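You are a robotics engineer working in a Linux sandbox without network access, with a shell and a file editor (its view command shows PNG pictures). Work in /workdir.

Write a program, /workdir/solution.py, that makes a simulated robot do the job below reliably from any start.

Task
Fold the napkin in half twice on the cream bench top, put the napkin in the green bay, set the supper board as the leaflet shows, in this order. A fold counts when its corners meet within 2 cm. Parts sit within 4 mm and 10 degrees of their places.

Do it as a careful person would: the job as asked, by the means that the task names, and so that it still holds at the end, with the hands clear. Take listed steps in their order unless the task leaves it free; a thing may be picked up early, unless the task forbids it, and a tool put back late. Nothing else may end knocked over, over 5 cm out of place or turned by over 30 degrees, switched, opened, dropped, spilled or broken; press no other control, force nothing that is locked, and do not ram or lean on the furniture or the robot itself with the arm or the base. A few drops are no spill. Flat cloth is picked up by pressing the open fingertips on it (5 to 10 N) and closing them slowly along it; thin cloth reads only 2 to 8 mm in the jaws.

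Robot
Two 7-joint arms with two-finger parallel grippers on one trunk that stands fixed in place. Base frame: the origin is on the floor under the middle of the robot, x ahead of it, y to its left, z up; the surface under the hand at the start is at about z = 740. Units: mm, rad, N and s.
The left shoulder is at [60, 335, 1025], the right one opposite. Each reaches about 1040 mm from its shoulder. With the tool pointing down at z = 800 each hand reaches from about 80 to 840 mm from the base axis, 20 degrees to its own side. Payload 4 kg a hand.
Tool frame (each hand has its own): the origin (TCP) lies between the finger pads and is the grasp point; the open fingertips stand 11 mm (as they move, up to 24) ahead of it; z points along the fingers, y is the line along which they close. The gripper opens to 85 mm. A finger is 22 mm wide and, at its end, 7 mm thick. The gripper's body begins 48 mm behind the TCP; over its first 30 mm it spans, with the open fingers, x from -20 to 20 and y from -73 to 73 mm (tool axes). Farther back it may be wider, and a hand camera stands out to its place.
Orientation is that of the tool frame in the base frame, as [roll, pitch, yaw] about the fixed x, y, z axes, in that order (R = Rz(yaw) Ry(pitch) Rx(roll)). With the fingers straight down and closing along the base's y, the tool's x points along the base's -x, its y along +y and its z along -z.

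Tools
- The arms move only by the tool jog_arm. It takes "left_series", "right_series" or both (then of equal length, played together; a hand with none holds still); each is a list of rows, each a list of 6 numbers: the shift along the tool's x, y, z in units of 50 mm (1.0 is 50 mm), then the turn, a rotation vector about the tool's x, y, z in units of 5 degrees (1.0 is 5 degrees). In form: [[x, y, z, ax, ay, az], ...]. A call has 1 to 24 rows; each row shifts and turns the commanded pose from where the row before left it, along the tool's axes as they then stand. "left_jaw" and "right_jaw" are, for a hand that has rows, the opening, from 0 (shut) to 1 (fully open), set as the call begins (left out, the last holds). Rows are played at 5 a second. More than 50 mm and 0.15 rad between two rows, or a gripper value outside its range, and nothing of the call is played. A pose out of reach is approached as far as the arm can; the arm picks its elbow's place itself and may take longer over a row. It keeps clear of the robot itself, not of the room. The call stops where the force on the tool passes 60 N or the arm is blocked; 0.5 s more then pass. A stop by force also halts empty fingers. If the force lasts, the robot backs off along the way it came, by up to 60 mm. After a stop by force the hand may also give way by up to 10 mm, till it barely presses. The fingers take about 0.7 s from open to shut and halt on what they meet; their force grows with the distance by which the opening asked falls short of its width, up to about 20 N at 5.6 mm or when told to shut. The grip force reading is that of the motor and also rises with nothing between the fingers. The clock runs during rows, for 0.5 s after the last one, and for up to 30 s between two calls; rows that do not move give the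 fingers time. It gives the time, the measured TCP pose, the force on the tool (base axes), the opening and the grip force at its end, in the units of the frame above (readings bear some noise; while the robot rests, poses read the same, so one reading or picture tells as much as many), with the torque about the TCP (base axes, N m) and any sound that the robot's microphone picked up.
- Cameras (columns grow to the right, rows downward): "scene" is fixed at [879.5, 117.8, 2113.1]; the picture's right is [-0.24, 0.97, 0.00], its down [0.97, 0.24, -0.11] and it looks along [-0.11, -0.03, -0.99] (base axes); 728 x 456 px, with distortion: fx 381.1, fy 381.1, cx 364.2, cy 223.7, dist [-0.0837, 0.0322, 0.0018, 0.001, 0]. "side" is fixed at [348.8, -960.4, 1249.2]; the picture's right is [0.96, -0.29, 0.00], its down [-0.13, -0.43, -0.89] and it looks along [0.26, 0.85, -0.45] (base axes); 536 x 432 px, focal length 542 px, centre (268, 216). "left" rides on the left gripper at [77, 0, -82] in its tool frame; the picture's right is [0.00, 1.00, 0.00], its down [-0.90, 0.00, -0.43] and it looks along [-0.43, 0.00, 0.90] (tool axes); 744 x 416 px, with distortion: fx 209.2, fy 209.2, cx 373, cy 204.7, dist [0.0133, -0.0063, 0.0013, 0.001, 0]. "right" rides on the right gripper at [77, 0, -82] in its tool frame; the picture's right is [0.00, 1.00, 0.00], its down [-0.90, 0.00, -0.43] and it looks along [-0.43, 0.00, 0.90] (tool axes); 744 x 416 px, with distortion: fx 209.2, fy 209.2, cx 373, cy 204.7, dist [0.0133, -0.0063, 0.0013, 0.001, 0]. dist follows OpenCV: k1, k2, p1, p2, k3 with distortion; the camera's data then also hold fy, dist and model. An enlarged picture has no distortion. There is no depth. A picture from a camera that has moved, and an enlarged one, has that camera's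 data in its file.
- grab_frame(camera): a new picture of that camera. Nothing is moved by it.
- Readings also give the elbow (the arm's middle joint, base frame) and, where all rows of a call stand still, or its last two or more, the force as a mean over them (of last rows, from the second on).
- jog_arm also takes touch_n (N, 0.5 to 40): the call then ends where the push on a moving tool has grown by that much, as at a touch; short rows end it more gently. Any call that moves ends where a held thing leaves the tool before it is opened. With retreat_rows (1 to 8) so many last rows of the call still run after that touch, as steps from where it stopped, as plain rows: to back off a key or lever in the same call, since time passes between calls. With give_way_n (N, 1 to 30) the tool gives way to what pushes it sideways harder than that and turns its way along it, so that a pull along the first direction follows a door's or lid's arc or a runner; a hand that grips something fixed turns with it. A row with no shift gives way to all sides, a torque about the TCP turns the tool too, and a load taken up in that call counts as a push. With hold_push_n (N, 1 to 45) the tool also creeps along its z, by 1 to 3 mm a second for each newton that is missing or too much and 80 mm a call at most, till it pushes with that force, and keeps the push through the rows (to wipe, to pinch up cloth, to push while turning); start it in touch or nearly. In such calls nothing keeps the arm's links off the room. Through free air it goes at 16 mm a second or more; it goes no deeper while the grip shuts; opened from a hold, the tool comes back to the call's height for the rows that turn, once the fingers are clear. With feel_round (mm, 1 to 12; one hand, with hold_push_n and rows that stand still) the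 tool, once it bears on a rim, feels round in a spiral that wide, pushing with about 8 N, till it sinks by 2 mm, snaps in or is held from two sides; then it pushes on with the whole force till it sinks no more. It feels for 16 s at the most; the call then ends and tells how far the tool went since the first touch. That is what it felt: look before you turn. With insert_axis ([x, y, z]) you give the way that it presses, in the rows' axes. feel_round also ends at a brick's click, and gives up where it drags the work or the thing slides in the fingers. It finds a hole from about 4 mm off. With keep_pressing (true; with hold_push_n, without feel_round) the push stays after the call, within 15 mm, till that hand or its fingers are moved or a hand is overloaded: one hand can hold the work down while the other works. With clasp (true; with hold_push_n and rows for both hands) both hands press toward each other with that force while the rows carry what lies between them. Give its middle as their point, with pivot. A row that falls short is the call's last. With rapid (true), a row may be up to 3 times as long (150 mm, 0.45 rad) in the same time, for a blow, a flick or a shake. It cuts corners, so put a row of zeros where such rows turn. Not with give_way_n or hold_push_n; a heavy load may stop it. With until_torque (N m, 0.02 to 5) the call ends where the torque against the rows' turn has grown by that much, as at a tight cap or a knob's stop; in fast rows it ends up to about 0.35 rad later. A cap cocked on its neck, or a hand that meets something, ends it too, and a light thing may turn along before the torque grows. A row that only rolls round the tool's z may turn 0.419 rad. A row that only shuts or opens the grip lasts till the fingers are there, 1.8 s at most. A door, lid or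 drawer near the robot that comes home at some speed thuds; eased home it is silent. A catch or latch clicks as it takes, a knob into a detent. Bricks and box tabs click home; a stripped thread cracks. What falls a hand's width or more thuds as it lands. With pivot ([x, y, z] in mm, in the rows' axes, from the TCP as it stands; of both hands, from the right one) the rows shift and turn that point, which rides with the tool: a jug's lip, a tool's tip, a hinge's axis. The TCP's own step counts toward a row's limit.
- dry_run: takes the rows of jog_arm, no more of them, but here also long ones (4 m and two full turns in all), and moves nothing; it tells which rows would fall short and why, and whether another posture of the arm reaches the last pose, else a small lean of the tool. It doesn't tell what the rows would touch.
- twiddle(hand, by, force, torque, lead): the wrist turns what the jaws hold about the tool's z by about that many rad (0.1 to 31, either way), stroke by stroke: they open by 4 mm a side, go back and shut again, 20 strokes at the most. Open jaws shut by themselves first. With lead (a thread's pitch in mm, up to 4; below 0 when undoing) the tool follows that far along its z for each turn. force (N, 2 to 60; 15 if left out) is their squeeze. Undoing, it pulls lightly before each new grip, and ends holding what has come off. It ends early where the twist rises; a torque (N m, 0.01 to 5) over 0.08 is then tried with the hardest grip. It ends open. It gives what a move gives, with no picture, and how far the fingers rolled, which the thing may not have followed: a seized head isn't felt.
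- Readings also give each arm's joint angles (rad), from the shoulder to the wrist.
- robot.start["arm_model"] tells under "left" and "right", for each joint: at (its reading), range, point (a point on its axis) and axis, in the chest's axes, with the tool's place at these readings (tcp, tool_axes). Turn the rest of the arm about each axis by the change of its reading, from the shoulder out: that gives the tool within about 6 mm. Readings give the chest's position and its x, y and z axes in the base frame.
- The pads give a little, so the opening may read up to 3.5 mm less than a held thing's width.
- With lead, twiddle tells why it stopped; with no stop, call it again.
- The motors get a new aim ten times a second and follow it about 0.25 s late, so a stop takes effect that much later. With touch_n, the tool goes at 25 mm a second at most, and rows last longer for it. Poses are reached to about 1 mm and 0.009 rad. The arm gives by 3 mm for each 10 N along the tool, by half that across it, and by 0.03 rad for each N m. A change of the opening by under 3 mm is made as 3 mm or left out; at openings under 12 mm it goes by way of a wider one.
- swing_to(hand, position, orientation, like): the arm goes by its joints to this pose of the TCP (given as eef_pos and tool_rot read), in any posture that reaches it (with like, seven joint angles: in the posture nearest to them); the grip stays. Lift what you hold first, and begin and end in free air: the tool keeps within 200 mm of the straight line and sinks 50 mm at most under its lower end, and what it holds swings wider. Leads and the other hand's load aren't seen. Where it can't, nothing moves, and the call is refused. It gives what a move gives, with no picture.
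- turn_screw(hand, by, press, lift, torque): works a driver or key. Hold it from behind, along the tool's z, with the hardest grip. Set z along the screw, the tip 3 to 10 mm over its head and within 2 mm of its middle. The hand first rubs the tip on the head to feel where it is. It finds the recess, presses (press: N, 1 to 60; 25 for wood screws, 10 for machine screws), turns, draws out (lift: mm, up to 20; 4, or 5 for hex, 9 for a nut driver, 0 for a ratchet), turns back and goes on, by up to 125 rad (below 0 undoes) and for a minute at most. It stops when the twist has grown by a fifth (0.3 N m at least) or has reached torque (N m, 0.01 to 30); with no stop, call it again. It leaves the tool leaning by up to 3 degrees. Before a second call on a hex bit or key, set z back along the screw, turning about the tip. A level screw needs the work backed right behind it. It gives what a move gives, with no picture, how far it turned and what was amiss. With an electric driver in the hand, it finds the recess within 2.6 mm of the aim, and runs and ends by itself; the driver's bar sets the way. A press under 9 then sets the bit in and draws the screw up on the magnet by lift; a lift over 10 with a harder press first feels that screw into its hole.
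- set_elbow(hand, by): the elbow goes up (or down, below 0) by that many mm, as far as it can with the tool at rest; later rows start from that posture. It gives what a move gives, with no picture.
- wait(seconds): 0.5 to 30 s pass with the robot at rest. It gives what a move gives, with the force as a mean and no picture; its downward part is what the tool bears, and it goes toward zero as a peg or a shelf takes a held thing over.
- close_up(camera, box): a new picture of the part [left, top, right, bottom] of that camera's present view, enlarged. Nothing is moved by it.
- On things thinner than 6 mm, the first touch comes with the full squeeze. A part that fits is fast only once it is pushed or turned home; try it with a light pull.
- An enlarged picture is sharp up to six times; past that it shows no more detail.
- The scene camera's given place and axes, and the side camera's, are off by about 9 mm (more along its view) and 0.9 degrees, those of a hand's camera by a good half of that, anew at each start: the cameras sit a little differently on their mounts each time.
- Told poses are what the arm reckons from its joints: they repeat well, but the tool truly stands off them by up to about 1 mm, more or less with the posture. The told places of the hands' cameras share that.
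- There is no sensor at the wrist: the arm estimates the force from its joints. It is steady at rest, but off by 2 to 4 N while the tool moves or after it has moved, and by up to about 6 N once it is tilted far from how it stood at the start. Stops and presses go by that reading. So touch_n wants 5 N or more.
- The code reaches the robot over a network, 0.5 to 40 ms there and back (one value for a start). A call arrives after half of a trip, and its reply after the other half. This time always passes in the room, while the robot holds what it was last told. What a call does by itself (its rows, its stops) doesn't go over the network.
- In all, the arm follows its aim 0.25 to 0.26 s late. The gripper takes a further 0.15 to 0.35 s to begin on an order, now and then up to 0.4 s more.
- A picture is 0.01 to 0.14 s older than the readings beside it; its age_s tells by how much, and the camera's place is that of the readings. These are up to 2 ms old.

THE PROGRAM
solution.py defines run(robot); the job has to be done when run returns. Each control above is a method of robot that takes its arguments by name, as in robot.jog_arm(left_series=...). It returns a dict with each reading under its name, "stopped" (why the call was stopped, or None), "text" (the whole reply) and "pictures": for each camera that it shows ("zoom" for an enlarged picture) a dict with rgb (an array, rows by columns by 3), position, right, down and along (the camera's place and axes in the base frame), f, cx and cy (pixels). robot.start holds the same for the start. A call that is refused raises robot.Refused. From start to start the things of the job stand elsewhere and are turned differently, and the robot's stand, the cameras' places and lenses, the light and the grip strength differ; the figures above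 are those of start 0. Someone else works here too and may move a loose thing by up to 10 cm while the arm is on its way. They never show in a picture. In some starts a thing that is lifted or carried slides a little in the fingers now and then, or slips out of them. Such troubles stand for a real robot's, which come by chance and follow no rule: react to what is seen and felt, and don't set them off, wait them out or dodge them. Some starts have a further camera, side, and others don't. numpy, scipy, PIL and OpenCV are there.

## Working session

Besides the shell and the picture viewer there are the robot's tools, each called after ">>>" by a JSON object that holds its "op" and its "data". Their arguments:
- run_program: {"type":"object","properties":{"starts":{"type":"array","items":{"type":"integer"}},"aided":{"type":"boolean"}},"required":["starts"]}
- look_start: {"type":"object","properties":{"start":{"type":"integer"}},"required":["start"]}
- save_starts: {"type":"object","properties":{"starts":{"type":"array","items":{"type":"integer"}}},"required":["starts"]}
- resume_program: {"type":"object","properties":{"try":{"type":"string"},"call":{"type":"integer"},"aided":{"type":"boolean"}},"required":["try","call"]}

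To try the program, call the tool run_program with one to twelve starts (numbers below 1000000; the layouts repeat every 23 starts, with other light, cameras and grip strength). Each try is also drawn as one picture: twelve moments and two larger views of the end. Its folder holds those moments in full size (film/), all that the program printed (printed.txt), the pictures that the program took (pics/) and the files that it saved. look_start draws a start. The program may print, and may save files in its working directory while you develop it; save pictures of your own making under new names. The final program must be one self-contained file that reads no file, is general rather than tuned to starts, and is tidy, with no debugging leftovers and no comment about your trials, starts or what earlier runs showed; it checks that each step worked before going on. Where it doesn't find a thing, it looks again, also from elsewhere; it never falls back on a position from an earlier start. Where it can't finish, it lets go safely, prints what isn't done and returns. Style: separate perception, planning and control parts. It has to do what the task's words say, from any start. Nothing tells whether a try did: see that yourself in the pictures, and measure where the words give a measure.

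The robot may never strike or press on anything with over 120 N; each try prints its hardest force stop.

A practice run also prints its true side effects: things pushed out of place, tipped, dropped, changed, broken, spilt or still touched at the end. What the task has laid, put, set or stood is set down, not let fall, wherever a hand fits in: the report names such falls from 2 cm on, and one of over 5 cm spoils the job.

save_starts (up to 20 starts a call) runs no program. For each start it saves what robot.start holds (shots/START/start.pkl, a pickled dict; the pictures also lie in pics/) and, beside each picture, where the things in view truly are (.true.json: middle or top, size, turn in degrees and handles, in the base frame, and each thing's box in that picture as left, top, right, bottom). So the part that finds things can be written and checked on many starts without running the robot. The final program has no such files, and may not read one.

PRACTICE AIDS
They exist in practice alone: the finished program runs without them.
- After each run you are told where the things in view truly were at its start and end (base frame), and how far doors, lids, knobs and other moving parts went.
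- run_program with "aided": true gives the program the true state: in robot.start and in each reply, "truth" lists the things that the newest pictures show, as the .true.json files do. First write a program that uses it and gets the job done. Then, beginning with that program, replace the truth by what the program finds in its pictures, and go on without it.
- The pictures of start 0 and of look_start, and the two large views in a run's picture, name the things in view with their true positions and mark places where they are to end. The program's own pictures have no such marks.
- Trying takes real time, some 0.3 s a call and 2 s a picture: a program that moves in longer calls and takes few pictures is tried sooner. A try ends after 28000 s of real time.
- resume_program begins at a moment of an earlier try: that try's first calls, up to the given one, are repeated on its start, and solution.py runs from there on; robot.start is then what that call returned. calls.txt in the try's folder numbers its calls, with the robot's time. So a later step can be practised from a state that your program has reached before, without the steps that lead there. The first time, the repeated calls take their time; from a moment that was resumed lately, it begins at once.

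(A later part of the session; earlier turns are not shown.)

```bash
cd /workdir; ls; wc -l src/*.py devlib.py
```

```text
__pycache__
cal031.pkl
cal036.pkl
clothlib.py
cm.py
dev.py
dev_board.py
dev_cloth.py
dev_load.py
devlib.py
e52.py
e55.py
e56.py
e57.py
e62.py
e63.py
ex.py
exp.py
exp_fold2.py
geo.py
lg.py
lib0.py
mk.sh
mont.py
om.py
pics
runs
shots
solution.py
src
start0
t1.py
t10.py
t11.py
t12.py
t13.py
t14.py
t15.py
t2.py
t20.py
t21.py
t22.py
t23.py
t24.py
t25.py
t26.py
t3.py
t4.py
t5.py
t6.py
t7.py
t8.py
t9.py
tru.py
v
   116 src/1_geometry.py
   122 src/2_things.py
   425 src/3_perception.py
   161 src/4_perception_cloth.py
   190 src/5_planning.py
   363 src/6_planning_cloth.py
   206 src/7_control.py
   327 src/8_job_board.py
   213 src/9_job_cloth.py
    89 devlib.py
  2212 total
```

View /workdir/v/m.png

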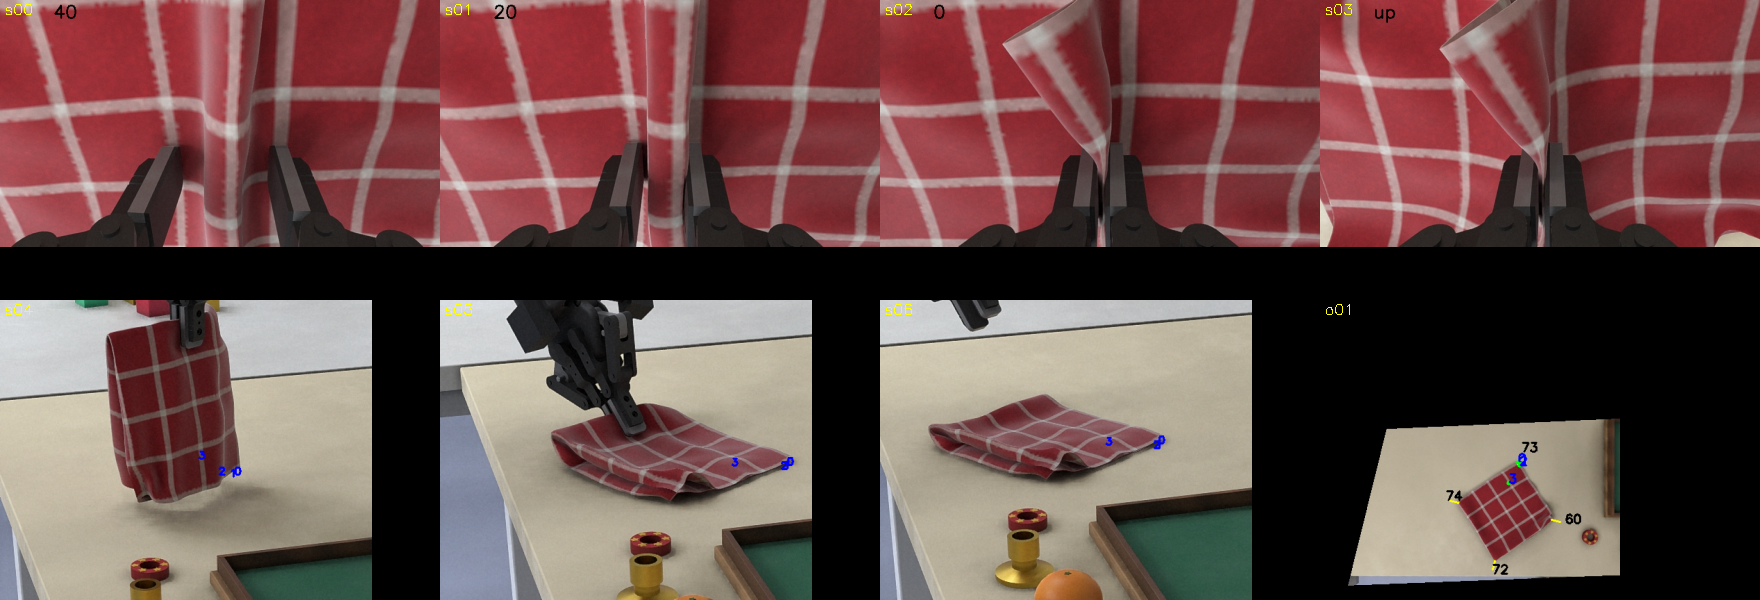

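```bash
cd /workdir; cat src/1_geometry.py src/2_things.py src/4_perception_cloth.py src/7_control.py
```

```text
"""Folds a napkin twice, lays it in the green bay and sets the supper board.

Parts of this file: geometry, knowledge of the things, perception, planning, control, the job.
Lengths are in mm and angles in rad. Heights named z count from the floor, others from the bench.
"""
from dataclasses import dataclass, replace
from itertools import combinations, product

import cv2
import numpy as np
from scipy.optimize import least_squares
from scipy.spatial.transform import Rotation

# ======================================================================================
# Geometry
# ======================================================================================

TOP = 740.0
UP = np.array([0.0, 0.0, 1.0])
HANDS = ("left", "right")


class Failure(Exception):
    """A step could not be done."""


def other(hand):
    return HANDS[1 - HANDS.index(hand)]


def rot(vector):
    return Rotation.from_rotvec(vector).as_matrix()


def rotvec(matrix):
    return Rotation.from_matrix(matrix).as_rotvec()


def spin(angle):
    return rot(UP * angle)


def norm(vector):
    return float(np.linalg.norm(vector))


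def unit(vector):
    return np.asarray(vector, float) / max(norm(vector), 1e-9)


def wrap(angle, period=2 * np.pi):
    return (angle + period / 2) % period - period / 2


def bearing(vector):
    vector = np.asarray(vector, float)
    return np.arctan2(vector[..., 1], vector[..., 0])


def toward(angle):
    return np.stack([np.cos(angle), np.sin(angle), 0.0 * angle], -1)


def flat(vector):
    return np.array([vector[0], vector[1], 0.0])


def above(point, height=0.0):
    """The point at this height over the bench top."""
    return np.array([point[0], point[1], TOP + height])


@dataclass
class Pose:
    """A place and a set of axes (as columns)."""
    p: np.ndarray
    R: np.ndarray

    @staticmethod
    def level(point, yaw, height=0.0):
        return Pose(above(point, height), spin(yaw))

    @property
    def yaw(self):
        return bearing(self.R[:, 0])

    def out(self, local):
        return np.asarray(local, float) @ self.R.T + self.p

    def into(self, points):
        return (np.asarray(points, float) - self.p) @ self.R

    def __matmul__(self, other):
        return Pose(self.out(other.p), self.R @ other.R)

    def inverse(self):
        return Pose(-self.p @ self.R, self.R.T)

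    def moved(self, shift):
        return Pose(self.p + shift, self.R)

    def raised(self, height):
        return self.moved(UP * height)

    def blend(self, other, share):
        return Pose(self.p + share * (other.p - self.p),
                    self.R @ rot(share * rotvec(self.R.T @ other.R)))


def lathe(profile, count=48):
    """Points on a solid of revolution about z, from its (radius, height) profile."""
    angle = np.linspace(0, 2 * np.pi, count, endpoint=False)
    return np.vstack([np.c_[r * np.cos(angle), r * np.sin(angle), np.full(count, h)]
                      for r, h in profile])


# ======================================================================================
# Knowledge of the things
# ======================================================================================

BENCH_SIZE = (690.0, 1190.0)
BENCH_COLOUR = (0.09, 0.13)

SIDE = 314.0        # of the napkin
DIAGONAL = SIDE * np.sqrt(2)
INSET = 33.0        # how far within a corner it is pinched

# The board's x runs from the bay to the seats, its y away from the carrot's slot.
BOARD_HALF = (205.0, 108.0)
DECK = 12.0
RIM = 4.0
BAY_MIDDLE = (-100.0, 0.0, DECK)
BAY_HALF = 96.5
BAY_WALL = 26.0
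SEAT_RINGS = ((50, 68, 24.3), (160, 68, 23.3), (105, 35, 16.8), (50, -12, 23.3), (160, -12, 23.3))
SLOT = (105, -78, 60.0, 15.5)
SOCKET_FLOOR = 18.0
SOCKET_TOP = 34.0


@dataclass(frozen=True, eq=False)
class Kind:
    """A sort of loose part. Its frame stands on the surface under it, with z up."""
    name: str
    colour: str
    pieces: tuple               # convex sets of points whose outlines show; the first has the colour
    radius: float
    height: float
    grip_width: float = 0.0
    grip_height: float = 0.0    # how far down the fingertips go
    fill: tuple = (0.7, 1.0)    # least and greatest share of the first piece that has the colour
    gap: float = 3.0            # how far apart the scraps of that colour lie
    proof: float = 0.45         # the share of its outlines that a picture has to bear out
    period: float = 0.0         # the turn after which it looks the same; 0 if any turn will do
    star: tuple = ()            # radius, height and bearing of a point of its stars


def turned(*profiles):
    return tuple(lathe(profile) for profile in profiles)


def carrot_points():
    """The carrot on its side, pointing along x, about the middle of its length."""
    points = lathe(((7.0, -54.5), (13.0, -47.5), (6.1, 49.0), (2.6, 54.5)))
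    return points[:, [2, 0, 1]] @ rot([0, 0.072, 0]).T + [0, 0, 9.3]


CLEMENTINE = Kind("clementine", "orange",
                  turned([(24 * np.cos(t), 19.3 + 21.3 * np.sin(t)) for t in np.linspace(-1.2, 1.3, 21)]),
                  24.5, 40, 49, 11, proof=0.3)
PIE = Kind("mince pie", "filling", turned([(20.6, 22.7)], [(27, 18), (27.3, 19.7), (26.3, 20.4)]),
           27.5, 23, 55, 8, fill=(0.25, 0.8), gap=7, period=2 * np.pi / 5, star=(14.5, 23, np.pi / 2))
CARROT = Kind("carrot", "orange", (carrot_points(),), 13, 26, 21, 4, period=2 * np.pi)
HOLDER = Kind("candle holder", "gold",
              turned([(22.2, 0.5), (22.2, 4.8), (11.8, 33.8)], [(11.8, 33.8)], [(8.2, 33.8)],
                     [(11.8, 17.7), (11.8, 33.8)]),
              22.5, SOCKET_TOP, 24, 14, fill=(0.5, 1.0), proof=0.25)
CANDLE = Kind("candle", "green", turned([(7.8, 0.3), (7.8, 45.6), (3.2, 51.6)]), 8, 58, 16, 25, proof=0.25)
RING = Kind("candle ring", "red", turned([(15.7, 0), (15.7, 8.8)], [(8.6, 8.8)]),
            16, 9, 32, 1.5, fill=(0.25, 0.88), gap=9, period=np.pi / 3, star=(12.3, 9, 0))
BOTTLE = Kind("milk bottle", "red",
              turned([(15.2, 81.5), (15.2, 90.7), (14.2, 91.7)], [(23.3, 0), (23.3, 55.6)]),
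              23.5, 92, 31, 74, fill=(0.88, 1.0))
REST = Kind("candle rest", "brown", turned([(20, 0), (20, 16)], [(8.5, 16)]), 20, 16, fill=(0.6, 1.0))
KINDS = (CLEMENTINE, PIE, CARROT, HOLDER, CANDLE, RING, BOTTLE, REST)


@dataclass(frozen=True, eq=False)
class Step:
    """A part and where it goes, in the board's frame."""
    kind: Kind
    seat: tuple
    sink: float = RIM       # how deep it sinks into its seat
    play: float = 1.5       # how far to try to each side if it meets the rim
    stacked: bool = False   # whether it goes on the part before it
    turn: float = 0.0

    def pose(self, board):
        return board @ Pose(np.array(self.seat, float), spin(self.turn))


LEAFLET = (Step(CLEMENTINE, (105, 35, DECK)),
           Step(PIE, (50, -12, DECK)),
           Step(PIE, (160, -12, DECK)),
           Step(CARROT, (105, -78, DECK), play=0),
           Step(HOLDER, (160, 68, DECK)),
           Step(CANDLE, (160, 68, DECK + SOCKET_FLOOR), SOCKET_TOP - SOCKET_FLOOR, 0.8, True),
           Step(RING, (160, 68, DECK + SOCKET_TOP), SOCKET_FLOOR + CANDLE.height - SOCKET_TOP, 0.9, True),
           Step(BOTTLE, (50, 68, DECK)))


@dataclass(eq=False)
class Part:
    kind: Kind
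    pose: Pose
    support: float = 0.0    # the share of its outlines that the picture bears out


def same_spot(part, second):
    return norm(flat(part.pose.p - second.pose.p)) < 0.8 * (part.kind.radius + second.kind.radius)


def footprint(kind):
    """Points round the underside of a part."""
    return kind.pieces[0][::6] if kind is CARROT else lathe(((kind.radius, 0),), 12)


def closing_steps(kind):
    """The openings by which the fingers close on a part; a pie takes only a slow, light squeeze."""
    return (58.0, 54.5, 51.2, 48.0) if kind is PIE else (kind.grip_width - 10,)


def squeezed(kind, axis, width):
    """The shape of a part between fingers that close along this axis: a pie gives, the others don't."""
    give = max(0.0, 1 - (width + 1.5) / kind.grip_width) if kind is PIE else 0.0
    return replace(kind, pieces=tuple(piece - give * np.outer(piece @ axis, axis) for piece in kind.pieces))


# ---------------------------------------------------------------- the napkin

@dataclass
class Tip:
    """A point of the napkin's outline. `lattice` tells how much it looks like a true corner."""
    p: np.ndarray
    outward: float
    angle: float
    lattice: float

    @property
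    def true(self):
        """A corner shows its cell if it lies flat, and is sharper than any fold's end if it is pleated."""
        return self.lattice > 0.42 or self.angle < 1.3

    @property
    def spot(self):
        """Where it is pinched."""
        return above(self.p - INSET * toward(self.outward))


class Cloth:
    """The napkin as it shows from above: its outline, and the white lines on it."""
    STEP = 1.5

    def __init__(self, view, frame, half):
        self.frame, self.half = frame, half
        points = grid(frame, half, half, self.STEP)
        red, yellow = view.sample(view.red, points), view.sample(view.yellow, points)
        mask = ((red > 0.5) & (yellow < 0.3) | (red > 0.33) & (yellow < 0.06)).astype(np.uint8)
        mask = cv2.morphologyEx(cv2.morphologyEx(mask, cv2.MORPH_CLOSE, disc(9)), cv2.MORPH_OPEN, disc(3))
        contours = cv2.findContours(mask, cv2.RETR_EXTERNAL, cv2.CHAIN_APPROX_NONE)[0]
        contour = max(contours, key=cv2.contourArea, default=np.zeros((1, 1, 2), np.int32))
        self.mask = cv2.drawContours(np.zeros_like(mask), [contour], 0, 1, -1)
        self.share = self.mask.sum() * (self.STEP / SIDE) ** 2
        if self.share < 0.06:
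            raise Failure("the napkin does not show")
        unseen = np.pad(np.isnan(red), 1, constant_values=True)
        self.whole = not np.any(unseen & (cv2.dilate(np.pad(self.mask, 1), disc(5)) > 0))
        self.middle = points[self.mask > 0].mean(0)
        self.white = np.nan_to_num(1 - red / np.percentile(red[self.mask > 0], 65))
        self.outline = self.even(points[contour[:, 0, 1], contour[:, 0, 0]])

    @staticmethod
    def even(points, pitch=2.0):
        """A closed line, smoothed and counterclockwise, with its points evenly spaced."""
        points = sum(np.roll(points, shift, 0) for shift in (-1, 0, 1)) / 3
        if np.cross(points - points[0], np.roll(points, -1, 0) - points[0])[:, 2].sum() < 0:
            points = points[::-1]
        points = np.vstack([points, points[:1]])
        along = np.r_[0, np.cumsum(np.linalg.norm(np.diff(points, axis=0), axis=1))]
        return np.column_stack([np.interp(np.arange(0, along[-1], pitch), along, axis) for axis in points.T])

    def sample(self, image, points):
        """One of its images at a two-dimensional array of points."""
        cells = ((self.frame.into(points)[..., :2] + self.half) / self.STEP - 0.5).astype(np.float32)
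        return cv2.remap(image.astype(np.float32), cells[..., 1], cells[..., 0], cv2.INTER_LINEAR)

    def depth(self, point, outward):
        """How far the napkin goes back from a point."""
        return float(np.max((point - self.outline) @ toward(outward)))

    def chord(self, frame):
        """Where the outline crosses a frame's x axis, the least and the greatest x."""
        local = frame.into(self.outline)
        near = local[np.abs(local[:, 1]) < 15, 0]
        return np.array([np.median(near[near < 0]), np.median(near[near > 0])])

    def line_strength(self, corner, edge, across):
        """How plainly a white line runs along an edge, a cell away from it."""
        along = np.linspace(6, 62, 20)
        offsets = np.array([(near, near + slant) for near in np.arange(31, 45, 1.5) for slant in np.arange(-9, 10, 3)])
        away = offsets[:, :1] + (offsets[:, 1:] - offsets[:, :1]) * along / 62
        points = corner + along[:, None] * edge + away[..., None] * across
        line = self.sample(self.white, points) - self.sample(self.white, points - 9 * across)
        return float(np.percentile(line, 30, axis=1).max())

    def white_line(self, frame, x):
        """The y of the white line that runs nearest to a frame's x axis, about this x."""
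        offsets = np.arange(-17, 17.1, 0.5)
        points = grid(frame, 20, 20, 2)[:, :1] - 19 * -frame.R[:, 1] + x * frame.R[:, 0] + offsets[:, None] * frame.R[:, 1]
        profile = self.sample(self.white, points).mean(0)
        weights = np.maximum(profile - 0.6 * profile.max(), 0)
        return float(weights @ offsets / weights.sum()) if profile.max() > 0.25 else 0.0

    def box(self):
        """The rectangle that fits the outline: its frame, with x along the shorter side, and half sizes."""
        middle, sides, degrees = cv2.minAreaRect(self.outline[:, :2].astype(np.float32))

        def misses(values):
            local = np.abs(Pose.level(values[:2], values[2] / LEVER).into(self.outline)[:, :2])
            return (local - values[3:]).max(1)

        start = [*middle, np.radians(degrees) * LEVER, *np.divide(sides, 2)]
        x, y, turn, *half = least_squares(misses, start, loss="cauchy", f_scale=3.0).x
        frame = Pose.level((x, y), turn / LEVER + np.pi / 2 * (half[0] > half[1]))
        return frame, np.sort(half)

    def tips(self):
        """The outline's sharp points, the likeliest true corner first."""
        line = self.outline
        ahead, behind = (np.roll(line, -24 * sign, 0) - np.roll(line, -4 * sign, 0) for sign in (1, -1))
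        angles = np.arctan2(np.cross(ahead, behind)[:, 2], (ahead * behind).sum(1)) % (2 * np.pi)
        bulge = np.cross(np.roll(line, -9, 0) - line, np.roll(line, 9, 0) - line)[:, 2] / -np.linalg.norm(
            np.roll(line, -9, 0) - np.roll(line, 9, 0), axis=1)
        tips = []
        for index in np.argsort(bulge):
            if bulge[index] > -4.5:
                break
            if angles[index] < 2.4 and all(norm(line[index] - tip.p) > 35 for tip in tips):
                first, second = unit(ahead[index]), unit(behind[index])
                outward = bearing(first) + angles[index] / 2 + np.pi
                point = line[index] + 3 * toward(outward)
                lattice = min(self.line_strength(point, first, second), self.line_strength(point, second, first))
                tips.append(Tip(point, wrap(outward), angles[index], lattice))
        return sorted(tips, key=lambda tip: -tip.lattice)

    def corners(self):
        """The four points of the outline that span the most, counterclockwise."""
        tips = self.tips()
        hull = cv2.convexHull(self.outline[:, :2].astype(np.float32), returnPoints=False)[:, 0]
        points = [tip.p for tip in tips]
        for point in self.outline[hull]:
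            if all(norm(point - each) > 30 for each in points):
                points.append(point)
        tips += [Tip(point, bearing(point - self.middle), np.pi, 0.0) for point in points[len(tips):]]

        def span(four):
            area = np.cross(four[2].p - four[0].p, four[3].p - four[1].p)[2]
            return area * (1 + 0.1 * sum(tip.true for tip in four))

        return list(max(combinations(sorted(tips, key=lambda tip: bearing(tip.p - self.middle)), 4), key=span))


def free_edges(corners):
    """The pairs of these corners, each counterclockwise, that an edge of the napkin runs between."""
    edges = []
    for first, second in zip(corners, corners[1:] + corners[:1]):
        edge = second.p - first.p
        askew = (wrap(bearing(edge) - first.outward - 0.75 * np.pi), wrap(bearing(edge) - second.outward - 0.25 * np.pi))
        if (first.true and second.true and max(first.lattice, second.lattice) > 0.42
                and 0.76 < norm(edge) / SIDE < 1.1 and np.abs(askew).max() < 0.6):
            edges.append((first, second))
    return edges


def fit_square(corners):
    """The frame of the flat napkin that fits its four corners; one of them may well be out of place."""
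    points = np.array([tip.p for tip in corners]) @ (1, 1j, 0)
    spokes = DIAGONAL / 2 * 1j ** (np.arange(4) + 0.5)
    trust = np.array([1.0 if tip.true else 0.4 for tip in corners])
    weights = trust
    for _ in range(8):
        middle, offset = np.average(points, weights=weights), np.average(spokes, weights=weights)
        yaw = np.angle(weights @ ((points - middle) * np.conj(spokes - offset)))
        middle -= offset * np.exp(1j * yaw)
        misses = np.abs(points - middle - spokes * np.exp(1j * yaw))
        weights = trust / (1 + (misses / (8 + np.sort(misses)[2])) ** 4)
    return Pose.level((middle.real, middle.imag), yaw)


# ======================================================================================
# Control
# ======================================================================================

STILL = [[0.0] * 6]
TOUCH = 5.0


class Rig:
    """The robot's arms and cameras."""

    def __init__(self, robot):
        self.robot = robot
        self.reading = start = robot.start
        self.arms = {hand: Arm(start["arm_model"][hand], np.array(start["chest position"])) for hand in HANDS}
        self.mounts = {camera: np.zeros(6) for camera in start["pictures"]}
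        self.tints = {camera: np.zeros(2) for camera in start["pictures"]}
        self.lenses = {camera: View(picture, np.zeros(6), (0, 0)) for camera, picture in start["pictures"].items()}
        self.cameras = {hand: self.pose(hand).inverse() @ self.lenses[hand].told for hand in HANDS}

    def pose(self, hand):
        return Pose(np.array(self.reading[hand + "_eef_pos"], float),
                    Rotation.from_euler("xyz", self.reading[hand + "_tool_rot"]).as_matrix())

    def width(self, hand):
        return self.reading[hand + "_width"]

    def look(self, camera, points=None):
        """An enlarged view that holds these points, or the whole view."""
        lens = self.lenses[camera]
        size = np.array(lens.rgb.shape[1::-1])
        low, high = np.zeros(2), size
        if points is not None:
            if camera in HANDS:
                lens.told = self.pose(camera) @ self.cameras[camera]
            lens.remount(self.mounts[camera])
            pixels = np.clip(lens.project(np.reshape(points, (-1, 3))), 0, size)
            half = size / 2 * np.clip(np.max(np.ptp(pixels, axis=0) / size), 1 / 6, 1)
            middle = np.clip((pixels.min(0) + pixels.max(0)) / 2, half, size - half)
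            low, high = middle - half, middle + half
        return self.enlarge(camera, (*low, *high))

    def enlarge(self, camera, box):
        reply = self.robot.close_up(camera=camera, box=[int(round(value)) for value in box])
        return View(reply["pictures"]["zoom"], self.mounts[camera], self.tints[camera])

    def play(self, rows, opening=None, **options):
        """Plays the rows of each hand. Returns why they were stopped, or None."""
        for first in range(0, len(next(iter(rows.values()))), 24):
            series = {hand + "_series": rows[hand][first:first + 24] for hand in rows}
            if opening is not None:
                series.update({hand + "_jaw": float(np.clip(opening / OPENING, 0, 1)) for hand in rows})
            self.reading = self.robot.jog_arm(**series, **options)
            if self.reading["stopped"]:
                break
        return self.reading["stopped"]

    def follow(self, ways, step=45.0, turn=0.145, opening=None, **options):
        """Takes the hands through their lists of poses, in step with each other."""
        now = {hand: self.pose(hand) for hand in ways}
        rows = {hand: [] for hand in ways}
        for goals in zip(*ways.values()):
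            legs = {hand: (goal.p - now[hand].p, rotvec(now[hand].R.T @ goal.R)) for hand, goal in zip(ways, goals)}
            count = int(np.ceil(max(max(norm(shift) / step, norm(twist) / turn) for shift, twist in legs.values()) - 1e-4))
            for hand, (shift, twist) in legs.items():
                for index in range(count):
                    axes = now[hand].R @ rot(twist * index / count)
                    rows[hand].append((np.r_[shift @ axes / 50, twist / np.radians(5)] / count).tolist())
            now = dict(zip(ways, goals))
        return self.play({hand: rows[hand] or STILL for hand in rows}, opening, **options)

    def move(self, hand, *poses, **options):
        return self.follow({hand: poses}, **options)

    def way(self, hand, goal, start=None):
        return self.arms[hand].way(start or self.pose(hand), goal, self.reading[hand + "_joint angles"][6])

    def travel(self, hand, goal, clear=140.0, **options):
        """Goes to a pose by way of at least this height over the bench."""
        start, arm = self.pose(hand), self.arms[hand]
        if norm(flat(goal.p - start.p)) < 25 and norm(rotvec(start.R.T @ goal.R)) < 0.2:
            return self.move(hand, goal, **options)
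        ends = [pose.raised(max(0.0, TOP + clear - pose.p[2])) for pose in (start, goal)]
        stop = self.move(hand, ends[0], *self.way(hand, ends[1], ends[0]), goal, **options)
        if stop or (arm.reaches(goal) and norm(self.pose(hand).p - goal.p) > 15):
            self.move(hand, self.pose(hand).raised(30))
            stop = self.move(hand, *self.way(hand, ends[1]), goal)
        return stop

    def settle(self, hand, goal, **options):
        """Goes to a pose nearby and corrects till the tool is there."""
        for _ in range(3):
            self.move(hand, goal, **options)
            if norm(self.pose(hand).p - goal.p) < 0.3:
                break

    def pause(self, hands, rows=1, opening=None, **options):
        return self.play({hand: STILL * rows for hand in hands}, opening, **options)

    def grip(self, hands, opening, **options):
        """Sends the fingers to an opening and waits till they have come to rest."""
        self.pause(hands, 4, opening, **options)
        for _ in range(8):
            before = [self.width(hand) for hand in hands]
            self.pause(hands, 2, **options)
            if np.allclose([self.width(hand) for hand in hands], before, atol=0.35):
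                break

    def touch(self, hand, goal, slack, step=3.0):
        """Goes toward a pose till the tool meets something.

        The force reading can feign a touch, so one that comes more than `slack` early must repeat.
        """
        for _ in range(4):
            before = self.pose(hand).p
            stopped = self.move(hand, goal, step=step, touch_n=TOUCH)
            here = self.pose(hand).p
            if not stopped or norm(here - goal.p) < slack or norm(here - before) < 0.8:
                break

    def downward(self, *hands):
        """Straight down, in the axes of these hands' tools as nearly as may be."""
        return unit(sum(-UP @ self.pose(hand).R for hand in hands)).tolist()

    def rest(self, *hands):
        for hand in hands:
            goal = self.arms[hand].rest_pose()
            if norm(self.pose(hand).p - goal.p) > 20:
                self.travel(hand, goal, clear=250)

    def view_from_above(self, hand, point, distance, half, turn=0.0, lean=0.44):
        """Takes the hand's camera over a point and returns a view of the square round it."""
        pose = self.arms[hand].vantage(self.cameras[hand], point, distance, turn, lean)
        self.travel(hand, pose)
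        self.pause([hand])
        return self.look(hand, point + lathe(((half, 0),), 8))

    def view_past_fingers(self, hand, point, distance):
        """Takes the hand's camera over a point and returns the part of its view that the fingers leave free."""
        self.travel(hand, self.arms[hand].vantage(self.cameras[hand], point, distance, lean=0.15, aim=0.3))
        self.pause([hand])
        lens = self.lenses[hand]
        bottom = lens.centre[1] + 0.16 * lens.f
        half = bottom / 2 * lens.rgb.shape[1] / lens.rgb.shape[0]
        return self.enlarge(hand, (lens.centre[0] - half, 0, lens.centre[0] + half, bottom))

    def hover(self, hand, pose, opening):
        """Brings a hand over a pose, in another posture of the arm if need be."""
        goal = pose.raised(60)
        self.travel(hand, goal, opening=opening)
        if norm(self.pose(hand).p - goal.p) > 8:
            DBG("  short", hand, self.pose(hand).p - goal.p)
            high = goal.raised(60)
            try:
                self.reading = self.robot.swing_to(hand=hand, position=high.p.tolist(),
                                                   orientation=Rotation.from_matrix(high.R).as_euler("xyz").tolist())
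            except self.robot.Refused:
                pass
            self.move(hand, goal)
        if norm(self.pose(hand).p - goal.p) > 8:
            raise Failure("the napkin is out of reach")

    def press(self, poses, opening, push):
        """Brings each hand's fingertips down on cloth, to about its pose. Returns the options that keep up the push."""
        for hand, pose in poses.items():
            self.hover(hand, pose, opening)
        self.follow({hand: [pose.raised(20)] for hand, pose in poses.items()}, step=20)
        bias = np.mean([self.reading[hand + "_ft_force"][2] for hand in poses])
        for hand, pose in poses.items():
            self.touch(hand, pose.raised(-10), 20)
        hold = dict(hold_push_n=float(np.clip(push + bias / 2, 2, 35)), insert_axis=self.downward(*poses))
        self.pause(poses, 2 + int(push / 5), **hold)
        DBG("   press", bias, [(self.pose(h).p - p.p, self.reading[h + "_ft_force"], round(np.degrees(np.arccos(min(1, -p.R[2, 2]))))) for h, p in poses.items()])
        return hold

    def stroke(self, hand, poses, opening, push):
        """Presses on cloth at the first pose, slides it along through the others and lifts off."""
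        hold = self.press({hand: poses[0]}, opening, push)
        height = self.pose(hand).p[2] - poses[0].p[2]
        self.move(hand, *(pose.raised(height) for pose in poses[1:]), step=12, turn=0.1, **hold)
        self.move(hand, self.pose(hand).raised(70))

    def pinch(self, poses, opening, push):
        """Gathers cloth into a pleat between each hand's fingers, all at once. Returns whether they all hold it."""
        hold = self.press(poses, opening, push)
        self.pause(poses, 2, 0, **hold)
        for _ in range(4):
            before = [self.width(hand) for hand in poses]
            self.pause(poses, 2, **hold)
            if np.allclose([self.width(hand) for hand in poses], before, atol=0.35):
                break
        self.follow({hand: [self.pose(hand).raised(5 + 0.3 * push)] for hand in poses}, step=6)
        DBG("  pinch", [(h, self.width(h), self.reading[h + "_grasp_force"]) for h in poses])
        return all(self.width(hand) > 0.6 for hand in poses)

    def unpinch(self, hand, opening, push=3.0):
        """Sets a pleat down and smooths it out as the fingers open."""
        if abs(self.pose(hand).R[2, 1]) < 0.08:
            self.touch(hand, self.pose(hand).raised(-35), 30)
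            self.pause([hand], 3, opening, hold_push_n=push, insert_axis=self.downward(hand))
        else:
            self.move(hand, self.pose(hand).raised(-10))
            self.pause([hand], 3, 22)
        self.move(hand, self.pose(hand).raised(70), step=20)
```

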